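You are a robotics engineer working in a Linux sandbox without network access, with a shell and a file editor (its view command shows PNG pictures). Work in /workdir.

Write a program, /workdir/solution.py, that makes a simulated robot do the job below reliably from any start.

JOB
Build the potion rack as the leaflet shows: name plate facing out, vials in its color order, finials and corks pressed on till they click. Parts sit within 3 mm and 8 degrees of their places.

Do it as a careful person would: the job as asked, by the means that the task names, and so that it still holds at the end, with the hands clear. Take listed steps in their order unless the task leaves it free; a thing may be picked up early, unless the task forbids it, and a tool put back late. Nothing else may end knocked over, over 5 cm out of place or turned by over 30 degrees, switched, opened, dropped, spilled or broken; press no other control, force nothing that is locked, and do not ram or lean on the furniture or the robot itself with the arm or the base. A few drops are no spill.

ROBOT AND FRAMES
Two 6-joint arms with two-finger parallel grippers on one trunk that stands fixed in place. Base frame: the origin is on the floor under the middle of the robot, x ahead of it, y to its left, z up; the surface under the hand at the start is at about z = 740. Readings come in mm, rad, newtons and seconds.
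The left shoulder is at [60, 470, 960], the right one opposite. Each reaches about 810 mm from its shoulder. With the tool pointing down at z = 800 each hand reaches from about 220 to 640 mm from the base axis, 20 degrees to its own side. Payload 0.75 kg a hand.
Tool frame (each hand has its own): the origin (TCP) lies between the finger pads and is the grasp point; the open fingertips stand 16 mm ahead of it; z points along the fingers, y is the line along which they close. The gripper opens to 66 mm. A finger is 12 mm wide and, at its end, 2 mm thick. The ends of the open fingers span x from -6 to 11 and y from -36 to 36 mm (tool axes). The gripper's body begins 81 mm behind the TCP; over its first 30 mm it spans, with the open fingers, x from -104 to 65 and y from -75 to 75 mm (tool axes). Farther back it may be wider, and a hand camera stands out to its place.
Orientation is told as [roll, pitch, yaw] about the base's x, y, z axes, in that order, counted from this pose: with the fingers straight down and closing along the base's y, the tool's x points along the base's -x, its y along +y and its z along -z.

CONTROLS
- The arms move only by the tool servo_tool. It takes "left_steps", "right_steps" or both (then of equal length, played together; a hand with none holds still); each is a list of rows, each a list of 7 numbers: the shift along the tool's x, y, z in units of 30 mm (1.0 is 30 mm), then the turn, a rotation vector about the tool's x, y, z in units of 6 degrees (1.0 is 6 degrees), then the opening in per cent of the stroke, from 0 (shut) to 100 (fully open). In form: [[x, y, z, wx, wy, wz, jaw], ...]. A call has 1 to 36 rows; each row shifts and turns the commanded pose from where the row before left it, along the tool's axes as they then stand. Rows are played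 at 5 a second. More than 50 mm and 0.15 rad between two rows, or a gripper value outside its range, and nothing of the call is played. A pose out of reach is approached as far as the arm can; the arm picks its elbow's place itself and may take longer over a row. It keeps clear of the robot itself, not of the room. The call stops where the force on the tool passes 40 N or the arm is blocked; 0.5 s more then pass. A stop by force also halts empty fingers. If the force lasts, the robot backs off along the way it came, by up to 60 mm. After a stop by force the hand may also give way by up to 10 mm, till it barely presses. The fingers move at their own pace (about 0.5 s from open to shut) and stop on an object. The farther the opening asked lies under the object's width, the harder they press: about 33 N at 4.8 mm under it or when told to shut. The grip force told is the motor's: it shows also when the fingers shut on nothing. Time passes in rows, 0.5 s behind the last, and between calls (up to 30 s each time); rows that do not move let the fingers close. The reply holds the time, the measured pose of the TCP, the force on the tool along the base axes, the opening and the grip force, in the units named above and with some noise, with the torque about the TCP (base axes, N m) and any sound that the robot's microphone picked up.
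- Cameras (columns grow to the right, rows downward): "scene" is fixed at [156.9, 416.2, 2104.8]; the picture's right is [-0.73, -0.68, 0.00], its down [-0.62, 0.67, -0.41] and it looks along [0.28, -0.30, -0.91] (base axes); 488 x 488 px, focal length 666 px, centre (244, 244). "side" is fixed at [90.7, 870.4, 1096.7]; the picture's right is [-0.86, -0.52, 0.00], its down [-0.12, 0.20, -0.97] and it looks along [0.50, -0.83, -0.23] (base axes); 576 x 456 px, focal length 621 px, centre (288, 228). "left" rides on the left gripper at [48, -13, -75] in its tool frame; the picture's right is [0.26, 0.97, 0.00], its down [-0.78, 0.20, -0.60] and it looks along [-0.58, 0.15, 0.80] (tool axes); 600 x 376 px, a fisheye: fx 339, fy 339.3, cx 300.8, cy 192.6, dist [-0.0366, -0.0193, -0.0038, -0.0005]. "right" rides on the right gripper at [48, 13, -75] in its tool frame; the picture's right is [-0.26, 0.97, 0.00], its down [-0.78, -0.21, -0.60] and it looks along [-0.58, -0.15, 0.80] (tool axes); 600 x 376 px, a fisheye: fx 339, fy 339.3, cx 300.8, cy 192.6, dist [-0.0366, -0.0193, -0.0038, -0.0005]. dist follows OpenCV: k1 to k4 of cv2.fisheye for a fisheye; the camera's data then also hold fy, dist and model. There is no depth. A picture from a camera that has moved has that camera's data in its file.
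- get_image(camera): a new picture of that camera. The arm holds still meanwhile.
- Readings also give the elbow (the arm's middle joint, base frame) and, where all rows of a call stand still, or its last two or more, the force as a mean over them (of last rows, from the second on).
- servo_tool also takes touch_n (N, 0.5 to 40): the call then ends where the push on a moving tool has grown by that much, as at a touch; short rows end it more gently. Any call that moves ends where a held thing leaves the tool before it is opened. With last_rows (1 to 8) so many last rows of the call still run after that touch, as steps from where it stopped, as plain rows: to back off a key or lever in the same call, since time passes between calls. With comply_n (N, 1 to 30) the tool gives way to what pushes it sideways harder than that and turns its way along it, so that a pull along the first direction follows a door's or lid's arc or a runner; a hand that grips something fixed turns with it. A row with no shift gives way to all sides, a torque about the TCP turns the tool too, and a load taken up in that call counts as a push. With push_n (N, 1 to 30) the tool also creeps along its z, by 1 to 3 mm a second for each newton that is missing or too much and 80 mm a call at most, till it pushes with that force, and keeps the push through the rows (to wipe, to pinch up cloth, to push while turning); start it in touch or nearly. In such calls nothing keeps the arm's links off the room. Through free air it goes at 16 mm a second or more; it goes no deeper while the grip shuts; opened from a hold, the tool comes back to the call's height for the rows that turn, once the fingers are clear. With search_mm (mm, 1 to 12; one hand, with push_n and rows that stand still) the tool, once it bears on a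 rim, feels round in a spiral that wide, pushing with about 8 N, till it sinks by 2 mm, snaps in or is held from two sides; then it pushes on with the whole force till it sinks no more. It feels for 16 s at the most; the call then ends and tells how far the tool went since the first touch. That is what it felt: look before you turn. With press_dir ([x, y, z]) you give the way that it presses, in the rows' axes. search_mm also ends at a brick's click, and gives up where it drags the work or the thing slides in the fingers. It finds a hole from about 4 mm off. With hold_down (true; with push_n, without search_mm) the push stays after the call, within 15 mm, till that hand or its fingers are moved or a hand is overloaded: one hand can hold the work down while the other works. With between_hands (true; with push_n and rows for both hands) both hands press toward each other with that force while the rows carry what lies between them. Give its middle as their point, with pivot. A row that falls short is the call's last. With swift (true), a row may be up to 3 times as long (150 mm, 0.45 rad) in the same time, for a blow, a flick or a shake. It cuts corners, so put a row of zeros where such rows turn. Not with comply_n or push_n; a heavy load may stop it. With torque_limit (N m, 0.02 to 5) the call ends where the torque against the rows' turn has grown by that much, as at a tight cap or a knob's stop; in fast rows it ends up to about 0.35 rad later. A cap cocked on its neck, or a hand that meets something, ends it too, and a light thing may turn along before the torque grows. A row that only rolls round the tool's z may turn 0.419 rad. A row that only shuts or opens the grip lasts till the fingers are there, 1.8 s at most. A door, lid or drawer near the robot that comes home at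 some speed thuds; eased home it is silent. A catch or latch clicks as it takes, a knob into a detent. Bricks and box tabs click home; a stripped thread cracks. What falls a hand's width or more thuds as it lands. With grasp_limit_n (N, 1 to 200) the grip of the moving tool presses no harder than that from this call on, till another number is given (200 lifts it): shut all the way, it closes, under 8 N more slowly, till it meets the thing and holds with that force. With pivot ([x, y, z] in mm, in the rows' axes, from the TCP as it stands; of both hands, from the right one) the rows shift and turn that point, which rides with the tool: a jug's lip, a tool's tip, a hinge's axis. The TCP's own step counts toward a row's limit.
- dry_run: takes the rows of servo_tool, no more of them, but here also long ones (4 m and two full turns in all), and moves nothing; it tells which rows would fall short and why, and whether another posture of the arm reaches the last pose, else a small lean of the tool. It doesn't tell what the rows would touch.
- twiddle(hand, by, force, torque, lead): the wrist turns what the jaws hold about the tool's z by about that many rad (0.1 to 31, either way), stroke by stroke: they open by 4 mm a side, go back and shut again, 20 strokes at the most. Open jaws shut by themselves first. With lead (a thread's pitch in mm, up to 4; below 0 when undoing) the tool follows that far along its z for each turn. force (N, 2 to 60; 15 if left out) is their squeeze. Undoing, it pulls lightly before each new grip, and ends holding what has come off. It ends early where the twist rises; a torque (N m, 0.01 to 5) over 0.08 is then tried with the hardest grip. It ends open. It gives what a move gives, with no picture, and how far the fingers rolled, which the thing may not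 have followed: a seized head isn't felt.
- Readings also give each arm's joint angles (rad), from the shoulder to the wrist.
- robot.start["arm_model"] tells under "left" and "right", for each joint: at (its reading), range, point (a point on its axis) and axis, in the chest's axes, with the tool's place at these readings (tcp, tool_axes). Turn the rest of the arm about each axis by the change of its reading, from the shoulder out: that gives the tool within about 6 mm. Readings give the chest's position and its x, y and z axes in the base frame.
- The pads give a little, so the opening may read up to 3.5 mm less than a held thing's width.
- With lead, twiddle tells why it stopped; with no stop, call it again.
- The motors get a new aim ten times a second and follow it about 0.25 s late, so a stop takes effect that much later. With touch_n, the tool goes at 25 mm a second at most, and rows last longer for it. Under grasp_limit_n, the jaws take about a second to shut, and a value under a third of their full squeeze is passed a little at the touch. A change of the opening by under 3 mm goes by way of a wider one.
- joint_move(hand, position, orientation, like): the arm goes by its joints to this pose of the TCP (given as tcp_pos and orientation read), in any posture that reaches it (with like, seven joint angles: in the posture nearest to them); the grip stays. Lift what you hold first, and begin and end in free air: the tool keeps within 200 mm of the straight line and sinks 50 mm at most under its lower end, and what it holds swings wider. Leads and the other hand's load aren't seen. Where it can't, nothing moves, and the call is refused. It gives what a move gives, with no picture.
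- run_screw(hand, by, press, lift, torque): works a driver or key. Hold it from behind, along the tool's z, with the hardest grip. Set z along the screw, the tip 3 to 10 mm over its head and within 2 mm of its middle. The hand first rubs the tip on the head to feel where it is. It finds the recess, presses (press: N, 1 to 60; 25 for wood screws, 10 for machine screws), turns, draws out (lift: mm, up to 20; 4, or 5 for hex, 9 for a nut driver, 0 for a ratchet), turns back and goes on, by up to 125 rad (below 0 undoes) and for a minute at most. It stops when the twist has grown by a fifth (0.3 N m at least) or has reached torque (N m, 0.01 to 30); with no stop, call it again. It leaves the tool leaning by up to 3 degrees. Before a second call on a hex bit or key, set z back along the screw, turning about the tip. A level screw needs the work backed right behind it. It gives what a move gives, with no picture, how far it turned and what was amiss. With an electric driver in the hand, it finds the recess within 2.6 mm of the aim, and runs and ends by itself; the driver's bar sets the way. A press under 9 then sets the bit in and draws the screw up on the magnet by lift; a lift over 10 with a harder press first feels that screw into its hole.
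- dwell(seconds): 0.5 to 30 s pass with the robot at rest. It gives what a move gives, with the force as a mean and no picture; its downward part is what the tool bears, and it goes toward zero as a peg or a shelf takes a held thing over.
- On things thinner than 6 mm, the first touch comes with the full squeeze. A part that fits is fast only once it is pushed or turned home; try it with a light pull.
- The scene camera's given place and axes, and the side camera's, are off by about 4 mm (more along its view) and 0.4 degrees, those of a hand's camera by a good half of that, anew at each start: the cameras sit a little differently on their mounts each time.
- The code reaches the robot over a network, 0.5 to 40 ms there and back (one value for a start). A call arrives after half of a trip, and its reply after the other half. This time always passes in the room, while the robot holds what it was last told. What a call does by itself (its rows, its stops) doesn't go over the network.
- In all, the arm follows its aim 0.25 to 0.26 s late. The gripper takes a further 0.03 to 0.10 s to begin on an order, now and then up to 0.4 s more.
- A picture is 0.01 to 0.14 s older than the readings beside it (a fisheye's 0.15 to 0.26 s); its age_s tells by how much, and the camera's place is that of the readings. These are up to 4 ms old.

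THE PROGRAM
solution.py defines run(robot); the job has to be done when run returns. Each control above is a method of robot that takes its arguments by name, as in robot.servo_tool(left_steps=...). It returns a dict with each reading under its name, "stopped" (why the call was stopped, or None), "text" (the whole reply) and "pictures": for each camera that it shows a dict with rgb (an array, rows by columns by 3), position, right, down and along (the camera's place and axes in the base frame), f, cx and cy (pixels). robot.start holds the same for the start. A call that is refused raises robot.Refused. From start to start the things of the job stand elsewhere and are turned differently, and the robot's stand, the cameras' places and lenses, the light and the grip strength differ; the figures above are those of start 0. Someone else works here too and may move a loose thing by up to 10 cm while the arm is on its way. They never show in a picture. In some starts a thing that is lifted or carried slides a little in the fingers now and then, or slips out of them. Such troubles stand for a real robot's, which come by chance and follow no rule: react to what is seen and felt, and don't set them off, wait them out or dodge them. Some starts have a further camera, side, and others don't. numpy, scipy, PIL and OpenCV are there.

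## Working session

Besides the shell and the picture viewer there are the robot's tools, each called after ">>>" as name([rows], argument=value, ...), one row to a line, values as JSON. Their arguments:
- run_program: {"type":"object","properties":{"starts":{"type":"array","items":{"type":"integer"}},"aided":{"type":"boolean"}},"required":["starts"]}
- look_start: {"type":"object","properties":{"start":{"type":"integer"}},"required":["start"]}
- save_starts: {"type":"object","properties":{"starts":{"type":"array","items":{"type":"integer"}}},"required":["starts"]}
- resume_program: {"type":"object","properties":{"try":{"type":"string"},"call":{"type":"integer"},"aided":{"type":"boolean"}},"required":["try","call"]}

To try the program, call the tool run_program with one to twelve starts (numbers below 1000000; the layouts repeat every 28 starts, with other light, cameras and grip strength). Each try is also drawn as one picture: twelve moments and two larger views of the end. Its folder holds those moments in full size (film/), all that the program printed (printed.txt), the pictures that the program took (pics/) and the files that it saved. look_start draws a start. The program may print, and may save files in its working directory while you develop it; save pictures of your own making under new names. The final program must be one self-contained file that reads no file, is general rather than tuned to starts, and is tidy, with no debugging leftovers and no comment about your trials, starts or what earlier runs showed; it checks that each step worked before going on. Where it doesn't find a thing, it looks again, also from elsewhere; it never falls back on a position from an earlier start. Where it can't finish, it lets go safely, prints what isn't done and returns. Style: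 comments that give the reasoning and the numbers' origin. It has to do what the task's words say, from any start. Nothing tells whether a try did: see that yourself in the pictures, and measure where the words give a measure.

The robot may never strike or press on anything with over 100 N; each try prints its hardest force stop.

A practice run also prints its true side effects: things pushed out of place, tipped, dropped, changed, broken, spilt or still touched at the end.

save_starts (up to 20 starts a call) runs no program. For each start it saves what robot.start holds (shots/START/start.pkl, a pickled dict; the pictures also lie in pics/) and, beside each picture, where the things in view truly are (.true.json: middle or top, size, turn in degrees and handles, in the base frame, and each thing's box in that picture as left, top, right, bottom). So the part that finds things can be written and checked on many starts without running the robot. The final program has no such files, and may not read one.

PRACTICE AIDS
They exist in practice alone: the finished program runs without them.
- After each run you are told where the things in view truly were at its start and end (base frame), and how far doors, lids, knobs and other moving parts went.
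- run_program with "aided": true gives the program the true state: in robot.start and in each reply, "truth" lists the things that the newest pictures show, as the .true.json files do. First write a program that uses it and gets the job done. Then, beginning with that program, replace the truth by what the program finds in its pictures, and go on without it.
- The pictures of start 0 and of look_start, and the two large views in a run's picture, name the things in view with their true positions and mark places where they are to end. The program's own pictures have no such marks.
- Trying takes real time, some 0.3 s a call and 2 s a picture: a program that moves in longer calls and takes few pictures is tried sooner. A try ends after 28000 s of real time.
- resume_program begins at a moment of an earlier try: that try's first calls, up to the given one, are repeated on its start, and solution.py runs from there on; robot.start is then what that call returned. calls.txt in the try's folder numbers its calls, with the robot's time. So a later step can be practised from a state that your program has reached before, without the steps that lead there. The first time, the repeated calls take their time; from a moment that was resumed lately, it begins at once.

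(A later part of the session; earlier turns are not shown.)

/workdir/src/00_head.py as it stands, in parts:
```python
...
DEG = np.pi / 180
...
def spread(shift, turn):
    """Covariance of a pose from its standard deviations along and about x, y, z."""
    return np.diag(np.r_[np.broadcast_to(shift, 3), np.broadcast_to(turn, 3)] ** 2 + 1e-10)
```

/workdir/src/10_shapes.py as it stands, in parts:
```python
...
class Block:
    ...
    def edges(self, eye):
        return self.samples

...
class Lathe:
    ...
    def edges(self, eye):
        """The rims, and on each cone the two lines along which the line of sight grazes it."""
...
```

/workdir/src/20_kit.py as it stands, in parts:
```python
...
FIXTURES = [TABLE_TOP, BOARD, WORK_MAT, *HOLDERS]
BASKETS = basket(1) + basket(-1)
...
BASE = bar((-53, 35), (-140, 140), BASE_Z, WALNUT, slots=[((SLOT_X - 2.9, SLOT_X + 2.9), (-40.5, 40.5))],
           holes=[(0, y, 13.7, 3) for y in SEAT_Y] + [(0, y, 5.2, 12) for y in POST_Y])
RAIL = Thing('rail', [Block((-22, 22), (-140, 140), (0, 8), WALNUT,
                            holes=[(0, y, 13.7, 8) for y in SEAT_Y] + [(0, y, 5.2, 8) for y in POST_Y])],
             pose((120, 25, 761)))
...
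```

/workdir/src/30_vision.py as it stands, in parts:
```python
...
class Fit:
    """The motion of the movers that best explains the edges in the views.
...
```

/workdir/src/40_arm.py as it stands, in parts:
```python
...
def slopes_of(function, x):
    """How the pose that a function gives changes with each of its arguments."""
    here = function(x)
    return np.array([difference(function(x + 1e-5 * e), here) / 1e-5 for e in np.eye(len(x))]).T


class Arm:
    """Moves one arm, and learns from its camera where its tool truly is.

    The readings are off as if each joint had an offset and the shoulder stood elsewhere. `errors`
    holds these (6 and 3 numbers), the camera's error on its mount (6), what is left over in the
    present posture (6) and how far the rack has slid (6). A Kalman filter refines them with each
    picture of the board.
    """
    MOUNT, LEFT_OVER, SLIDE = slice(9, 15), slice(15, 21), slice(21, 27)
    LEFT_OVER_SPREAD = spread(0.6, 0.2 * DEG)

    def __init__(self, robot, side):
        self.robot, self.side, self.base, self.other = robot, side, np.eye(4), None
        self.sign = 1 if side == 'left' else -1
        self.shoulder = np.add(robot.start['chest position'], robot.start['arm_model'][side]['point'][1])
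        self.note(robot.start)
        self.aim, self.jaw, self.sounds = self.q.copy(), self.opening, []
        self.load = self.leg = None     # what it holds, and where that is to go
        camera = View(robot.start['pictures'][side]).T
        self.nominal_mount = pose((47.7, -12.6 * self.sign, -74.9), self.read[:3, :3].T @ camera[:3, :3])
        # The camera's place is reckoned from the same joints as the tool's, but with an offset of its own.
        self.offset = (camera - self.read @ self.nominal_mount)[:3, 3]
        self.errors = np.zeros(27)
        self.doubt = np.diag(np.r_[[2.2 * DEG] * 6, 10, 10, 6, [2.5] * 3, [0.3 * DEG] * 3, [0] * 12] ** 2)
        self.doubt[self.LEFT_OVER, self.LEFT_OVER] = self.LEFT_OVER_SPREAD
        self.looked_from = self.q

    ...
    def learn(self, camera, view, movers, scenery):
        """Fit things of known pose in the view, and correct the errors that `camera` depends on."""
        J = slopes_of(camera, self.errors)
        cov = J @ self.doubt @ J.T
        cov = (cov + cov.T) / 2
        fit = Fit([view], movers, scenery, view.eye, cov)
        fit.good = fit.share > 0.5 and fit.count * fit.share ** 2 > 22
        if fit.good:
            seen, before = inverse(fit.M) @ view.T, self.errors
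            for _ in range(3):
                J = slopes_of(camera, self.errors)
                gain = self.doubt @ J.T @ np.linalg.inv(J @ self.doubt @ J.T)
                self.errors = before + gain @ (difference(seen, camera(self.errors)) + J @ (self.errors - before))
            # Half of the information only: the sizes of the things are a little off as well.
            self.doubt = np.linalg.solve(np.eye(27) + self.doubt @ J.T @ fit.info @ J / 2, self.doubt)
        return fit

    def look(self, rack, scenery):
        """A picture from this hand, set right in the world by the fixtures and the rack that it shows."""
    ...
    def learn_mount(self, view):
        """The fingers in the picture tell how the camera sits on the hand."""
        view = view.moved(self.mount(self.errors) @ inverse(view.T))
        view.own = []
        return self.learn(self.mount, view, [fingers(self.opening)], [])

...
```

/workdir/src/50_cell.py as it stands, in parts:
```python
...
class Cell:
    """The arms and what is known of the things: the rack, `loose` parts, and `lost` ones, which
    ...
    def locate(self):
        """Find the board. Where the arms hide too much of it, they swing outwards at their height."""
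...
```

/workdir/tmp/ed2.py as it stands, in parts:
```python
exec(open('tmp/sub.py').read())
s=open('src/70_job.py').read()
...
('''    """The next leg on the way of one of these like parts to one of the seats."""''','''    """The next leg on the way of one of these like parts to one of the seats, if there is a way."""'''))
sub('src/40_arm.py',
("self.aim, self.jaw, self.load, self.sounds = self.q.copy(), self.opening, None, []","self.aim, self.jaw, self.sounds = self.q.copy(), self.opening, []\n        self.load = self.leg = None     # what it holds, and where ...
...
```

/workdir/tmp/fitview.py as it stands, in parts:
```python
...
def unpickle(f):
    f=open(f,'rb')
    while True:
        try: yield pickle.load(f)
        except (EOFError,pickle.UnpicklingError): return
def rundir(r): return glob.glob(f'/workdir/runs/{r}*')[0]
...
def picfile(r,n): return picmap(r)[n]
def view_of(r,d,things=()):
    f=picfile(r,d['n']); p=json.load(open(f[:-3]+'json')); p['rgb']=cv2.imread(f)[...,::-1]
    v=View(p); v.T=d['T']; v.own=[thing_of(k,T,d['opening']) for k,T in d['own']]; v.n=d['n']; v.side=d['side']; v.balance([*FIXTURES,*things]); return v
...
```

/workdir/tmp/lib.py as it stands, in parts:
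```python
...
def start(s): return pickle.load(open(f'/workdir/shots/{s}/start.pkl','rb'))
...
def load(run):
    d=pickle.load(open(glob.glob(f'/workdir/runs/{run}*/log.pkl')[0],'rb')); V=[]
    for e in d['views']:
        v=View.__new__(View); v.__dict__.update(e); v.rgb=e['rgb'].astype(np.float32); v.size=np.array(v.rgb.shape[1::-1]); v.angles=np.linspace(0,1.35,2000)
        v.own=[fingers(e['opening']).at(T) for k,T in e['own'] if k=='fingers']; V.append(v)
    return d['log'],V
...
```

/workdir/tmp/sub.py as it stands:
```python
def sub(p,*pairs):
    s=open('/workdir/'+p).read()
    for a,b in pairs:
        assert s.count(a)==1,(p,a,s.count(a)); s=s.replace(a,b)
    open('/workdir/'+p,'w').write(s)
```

View /workdir/tmp/a.png

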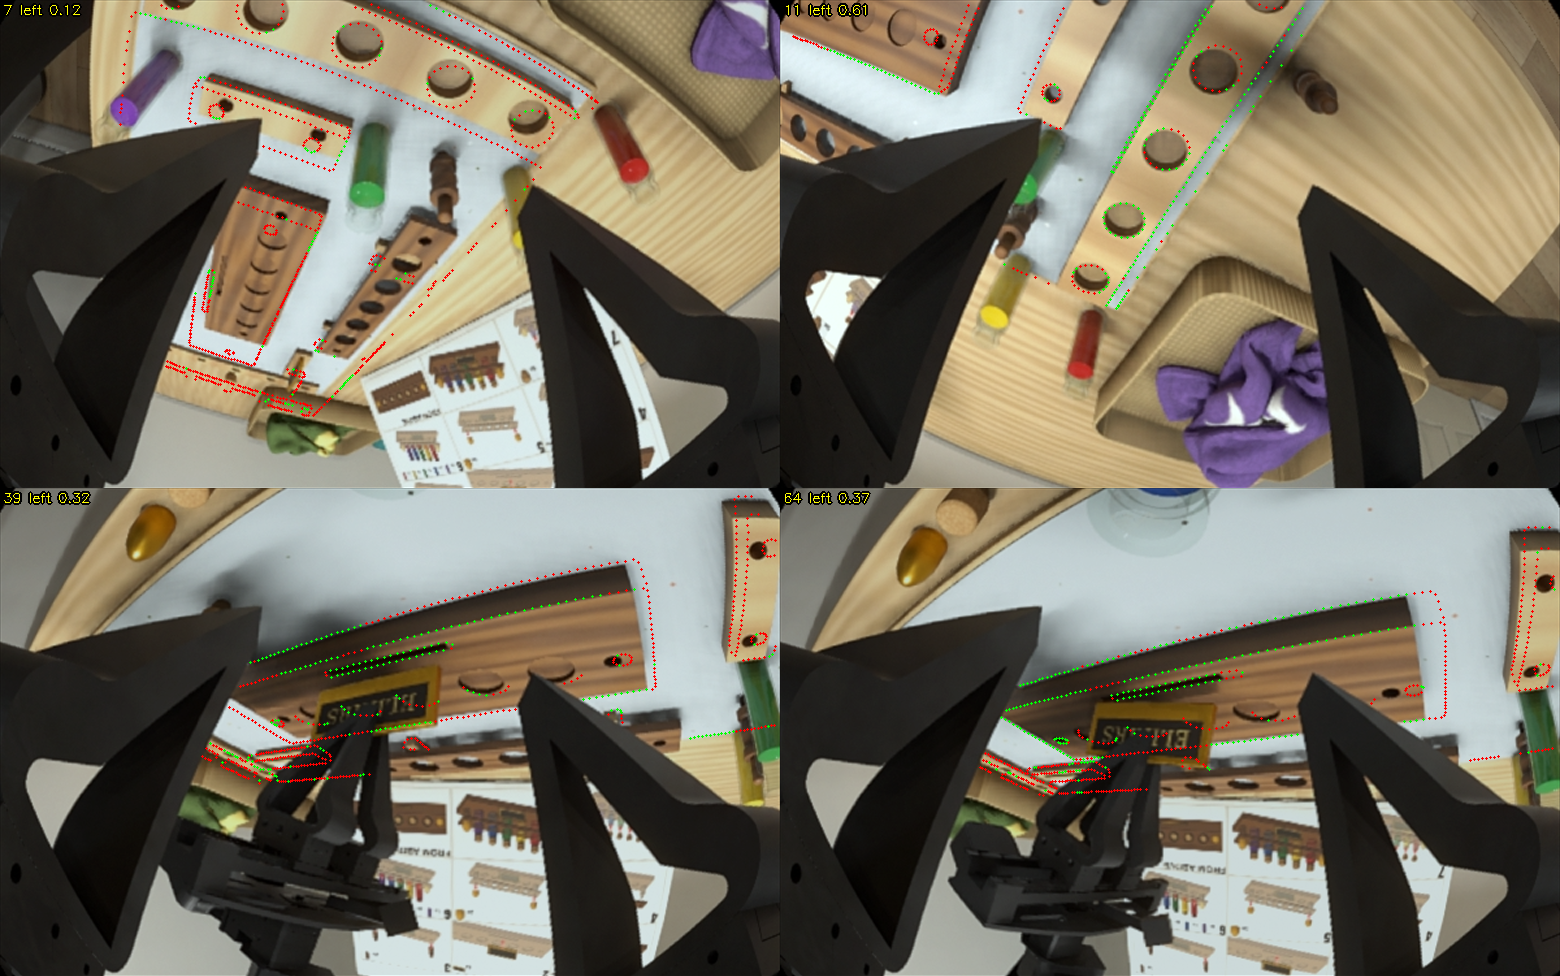

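```bash
cd /workdir && cat > tmp/t78.py <<'EOF'
exec(open('/workdir/tmp/fitview.py').read().split("if __name__")[0])
r=sys.argv[1]; N=list(map(int,sys.argv[2:])); T=[]
for d in unpickle(rundir(r)+'/views.pkl'):
    if d['n'] in N:
        v=view_of(r,d,[BASE]); out=[]
        p=json.load(open(picfile(r,d['n'])[:-3]+'json'))
        if d['n']==N[0]: print({k:p[k] for k in p if k not in('position','right','down','along')})
        for sc in (1,):
          for wide in (2,6,12):
            f=Fit([v],[*FIXTURES,BASE],[RAIL,*BASKETS],v.eye,spread(wide,wide*.25*DEG)); out.append('%.2f/%d %s'%(f.share,f.count,np.r_[f.step[:3],f.step[3:]/DEG].round(1)))
        print(d['n'],d['side'],*out,sep=' | ')
EOF
OMP_NUM_THREADS=1 timeout 550 python3 tmp/t78.py 017_start17 3 5 7 9 11 13 15 39 64; head -c 600 runs/017_start17/pics/000_left.json; echo; grep -m3 "  look" runs/017_start*/log.txt | cut -c10-130
```

```text
{'f': 339.0, 'cx': 300.8, 'cy': 192.6, 'fy': 339.3, 'dist': [-0.0366, -0.0193, -0.0038, -0.0005], 'model': 'fisheye', 'age_s': 0.166}
3 | left | 0.80/352 [ 1.9 -4.8 -3.4  1.1  0.3  0.1] | 0.88/408 [  4.8 -19.5  -8.7   3.2   0.2   1.4] | 0.87/405 [  4.6 -20.3  -9.    3.3   0.1   1.4]
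5 | left | 0.54/554 [ 0.8 -1.3 -0.9  0.4 -0.  -0.3] | 0.93/897 [  6.1 -14.5  -2.3   2.4   0.3   0.5] | 0.93/894 [  6.1 -14.5  -2.3   2.4   0.3   0.5]
7 | left | 0.58/455 [  3.4  -4.6 -13.2   0.6   0.8   0.6] | 0.93/710 [  5.5 -13.3  -7.6   2.7   1.4   0.8] | 0.93/707 [  5.6 -13.4  -7.7   2.7   1.4   0.8]
9 | left | 0.73/538 [  3.5 -10.3 -10.3   2.2   1.7   1. ] | 0.93/638 [  5.4 -11.8  -9.1   2.6   2.    0.9] | 0.93/639 [  5.6 -11.9  -9.1   2.6   2.    0.9]
11 | left | 0.86/300 [ 3.7 -5.4 -8.2  1.6  0.  -0. ] | 0.90/316 [  7.2 -11.7  -7.3   2.7   0.7   0.4] | 0.90/316 [  7.4 -11.9  -7.2   2.8   0.7   0.4]
13 | left | 0.95/793 [ 4.5 -7.6  3.9  1.2  1.1  0.1] | 0.95/789 [ 4.9 -7.6  4.2  1.2  1.1  0.1] | 0.95/789 [ 4.9 -7.6  4.1  1.2  1.1  0.1]
15 | left | 0.89/296 [ 6.8 -4.4 -1.3 -0.   0.4  0.6] | 0.93/306 [  7.3 -12.   -1.2   1.6   0.4   0.6] | 0.93/307 [  7.4 -13.6  -1.    2.    0.4   0.7]
39 | left | 0.60/393 [ 4.2 -9.2 -3.3  1.2 -0.1  0.9] | 0.78/521 [  4.5 -13.2  -4.4   1.4  -0.2   1.2] | 0.78/520 [  4.5 -13.2  -4.4   1.4  -0.2   1.2]
64 | left | 0.63/399 [ 2.7 -8.1 -3.2  0.7 -0.4  0.6] | 0.78/496 [  2.8 -11.9  -4.3   0.9  -0.6   0.9] | 0.78/497 [  2.8 -11.9  -4.2   0.9  -0.6   0.9]
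{"position": [292.5, 77.8, 1108.0], "right": [-0.2532, 0.9673, 0.0153], "down": [0.7823, 0.1955, 0.5914], "along": [0.5691, 0.1618, -0.8063], "f": 339.0, "cx": 300.8, "cy": 192.6, "fy": 339.3, "dist": [-0.0366, -0.0193, -0.0038, -0.0005], "model": "fisheye", "age_s": 0.195}
start0/log.txt:   3     5   look left board 0.85 n 219 rack 0.99 n 227 [-10.2 -9.0 0.2 | 0.5 -4.2 -0.6] slid [0.0 -0.2 -0
start0/log.txt:   7    11   look left board 0.88 n 546 rack 0.97 n 192 [-1.5 3.2 -0.7 | 0.1 0.0 0.0] slid [-0.1 0.1 -0.0]
start0/log.txt:  17    29   look right board 0.82 n 319 rack 1.00 n 216 [0.1 -5.3 1.6 | -0.1 2.2 -0.0] slid [0.0 -0.0 -0.
start12/log.txt:   3     6   look left board 0.92 n 325 rack 0.93 n 205 [0.6 -9.2 0.2 | -0.4 -1.5 0.6] slid [-0.1 0.1 -0.
start12/log.txt:  17    31   look right board 0.94 n 319 rack 1.00 n 181 [1.8 -11.1 1.2 | -0.4 1.1 -4.3] slid [0.0 -0.0 -
start12/log.txt:  19    35   look right board 0.84 n 630 rack 1.00 n 279 [4.3 -1.2 1.4 | 0.2 0.5 -0.2] slid [0.0 -0.1 0.0
start13/log.txt:   3     5   look left board 0.85 n 361 rack 0.98 n 212 [4.9 -2.2 0.8 | 0.7 -1.1 -0.2] slid [-0.2 -0.0 0.
start13/log.txt:  17    30   look right board 0.93 n 347 rack 0.97 n 220 [5.6 1.1 3.6 | 0.1 -0.4 2.3] slid [-0.0 -0.0 -0.
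start13/log.txt:  21    36   look right board 0.95 n 576 rack 1.00 n 202 [-0.6 -3.5 -1.4 | -0.2 0.2 -0.1] slid [0.0 -0.1 
start14/log.txt:   3     4   look left board 0.88 n 359 rack 0.95 n 209 [14.2 -8.8 -2.6 | -1.0 1.2 -2.5] slid [-0.2 0.1 0
start14/log.txt:   5     8   look left board 0.81 n 583 rack 0.98 n 279 [-2.6 -0.8 -0.9 | -0.1 0.2 0.2] slid [0.0 -0.0 -0
start14/log.txt:  17    30   look right board 0.91 n 347 rack 0.99 n 182 [16.8 -4.5 -1.3 | -0.1 -1.2 -1.3] slid [0.0 -0.0
start17/log.txt:   3     5   look left board 0.69 n 157 rack 0.69 n 129 [-12.7 -14.1 -6.9 | 0.2 2.2 1.8] slid [-3.5 -0.5 
start17/log.txt:   5     8   look left board 0.61 n 443 rack 0.51 n 153 [2.2 4.1 5.0 | -0.8 -1.1 -0.1] slid [0.7 -0.2 -0.
start17/log.txt:   7    11   look left board 0.44 n 255 rack 0.50 n 96 [-0.1 -0.1 -0.3 | 0.1 0.3 -0.0] slid [0.0 0.0 0.0]
start21/log.txt:   3     8   look left board 0.86 n 355 rack 0.99 n 194 [8.6 3.0 -0.4 | -0.5 -2.7 -0.1] slid [-0.3 0.0 0.
start21/log.txt:   5    12   look left board 0.83 n 615 rack 0.99 n 275 [2.4 0.4 1.5 | -0.0 0.3 0.1] slid [0.2 0.1 0.0]
start21/log.txt:  17    34   look right board 0.90 n 366 rack 0.95 n 215 [8.3 7.2 1.4 | -1.6 -1.4 3.5] slid [-0.0 -0.1 -0
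start22/log.txt:   3     5   look left board 0.83 n 268 rack 0.96 n 218 [-1.6 -13.1 0.8 | -0.3 -2.7 0.3] slid [-0.2 0.3 -
start22/log.txt:  15    27   look left board 0.64 n 247 rack 0.00 n 0 [-0.8 -0.5 0.8 | 0.0 -0.0 -0.1] slid [0.0 0.0 0.0]
start22/log.txt:  17    31   look right board 0.90 n 350 rack 0.97 n 174 [10.0 -8.0 -0.1 | -2.7 -1.2 -1.0] slid [0.0 -0.0
start5/log.txt:   3     5   look left board 0.90 n 361 rack 1.00 n 228 [5.2 3.2 -4.3 | 2.4 -1.4 -5.6] slid [-0.1 -0.2 0.0
start5/log.txt:  17    30   look right board 0.92 n 329 rack 0.97 n 194 [2.0 -2.0 1.6 | -2.8 -0.9 1.3] slid [0.0 0.0 -0.0
start5/log.txt:  71   135   look right board 1.00 n 96 rack 0.94 n 45 [-0.1 0.1 0.0 | -0.0 -0.0 0.0] slid [-1.0 0.0 -0.0]
```

```bash
cd /workdir && cat > tmp/ed3.py <<'EOF'
exec(open('tmp/sub.py').read())
sub('src/40_arm.py',
("""    LEFT_OVER_SPREAD = spread(0.6, 0.2 * DEG)
""","""    LEFT_OVER_SPREAD = spread(0.6, 0.2 * DEG)
    JOINTS_SPREAD = np.diag(np.r_[[2.2 * DEG] * 6, 10, 10, 6, [0] * 18] ** 2)      # before the first picture
"""),
("""        self.doubt = np.diag(np.r_[[2.2 * DEG] * 6, 10, 10, 6, [2.5] * 3, [0.3 * DEG] * 3, [0] * 12] ** 2)
""","""        self.doubt = self.JOINTS_SPREAD.copy()
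        self.doubt[self.MOUNT, self.MOUNT] = spread(2.5, 0.3 * DEG)
"""),
("""        J = slopes_of(camera, self.errors)
        cov = J @ self.doubt @ J.T
        cov = (cov + cov.T) / 2
        fit = Fit([view], movers, scenery, view.eye, cov)
        fit.good""","""        J = slopes_of(camera, self.errors)

        def fitted(doubt):
            cov = J @ doubt @ J.T
            return Fit([view], movers, scenery, view.eye, (cov + cov.T) / 2)

        fit = fitted(self.doubt)
        # A right fit finds 80 to 95 % of the board's edges. With far fewer, an earlier one may have
        # caught on the wrong edges: a search from scratch that is clearly better then starts afresh.
        if movers is FIXTURES and fit.share < 0.75 and fit.count > 130 * fit.share:
            doubt = self.doubt + 2 * self.JOINTS_SPREAD
            again = fitted(doubt)
            if again.count > 1.15 * fit.count + 15 and again.share > 0.7:
                note('  RESTART', self.side, fit.share, fit.count, again.share, again.count, again.step)    #dev
                fit, self.doubt = again, doubt
        fit.good"""))
EOF
python3 tmp/ed3.py; cat > tmp/t79.py <<'EOF'
# replay the survey's looks
exec(open('/workdir/tmp/fitview.py').read().split("if __name__")[0])
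def note(*a,**k): print('   ',*[np.round(x,2) if not isinstance(x,str) else x for x in a])
def pic(f): p=json.load(open(f[:-3]+'json')); p['rgb']=cv2.imread(f)[...,::-1]; return p
class Fake:
    def get_image(s,camera): return dict(pictures={camera:pic(s.f)})
def survey_of(r,log=True):
    s=int(r.split('start')[1]); R=Fake(); R.start=start(s%28) if s>=28 else start(s); R.start['pictures']={c:pic(rundir(r)+f'/pics/000_{c}.png') for c in('scene','left','right')}
    C=[e for e in unpickle(rundir(r)+'/calls.pkl') if e['n']<=30]
    cell=Cell(R); cell.locate(); views=[]; out=[]; k=collections.Counter()
    for e in C:
        if e['name']=='servo_tool':
            for a in cell.arms: a.note(e['r'])
        elif e['args']['camera']!='scene':
            a=cell.arms[e['args']['camera']=='right']; R.f=picfile(r,e['n']); v=cell.look(a); views.append(v); out.append('%.2f'%v.fits[0].share)
            if k[a]<3: a.learn_mount(v)
            k[a]+=1
    if log: print(r,*out,[a.errors[6:9].round() for a in cell.arms])
    return cell,views
if __name__=='__main__':
  for r in sys.argv[1:]: t=time.time(); survey_of(r); print('  %.0fs'%(time.time()-t))
EOF
OMP_NUM_THREADS=1 timeout 550 python3 tmp/t79.py 017_start17 017_start0 017_start22 017_start21
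```

```text
      RESTART left 0.6 442 0.88 579 [  5.45 -19.11  -6.39   0.05   0.03   0.01]
017_start17 0.69 0.88 0.93 0.95 0.86 0.95 0.92 0.96 0.82 0.93 0.93 0.92 0.90 0.95 [array([-17.,   8.,   1.]), array([-18.,   4.,   1.])]
  4s
017_start0 0.85 0.80 0.89 0.96 0.93 0.98 0.82 0.82 0.84 0.92 0.95 0.83 0.87 0.89 [array([-23.,  -5.,  -3.]), array([ 5., -5.,  0.])]
  4s
017_start22 0.83 0.78 0.83 0.96 0.83 0.95 0.65 0.90 0.86 0.93 0.92 0.82 0.87 0.85 [array([-4., -9., -1.]), array([ 7., -6.,  2.])]
  4s
017_start21 0.86 0.83 0.87 0.93 0.86 0.95 0.83 0.90 0.85 0.94 0.94 0.88 0.87 0.93 [array([ 3.,  7., -0.]), array([12.,  8.,  2.])]
  4s
```

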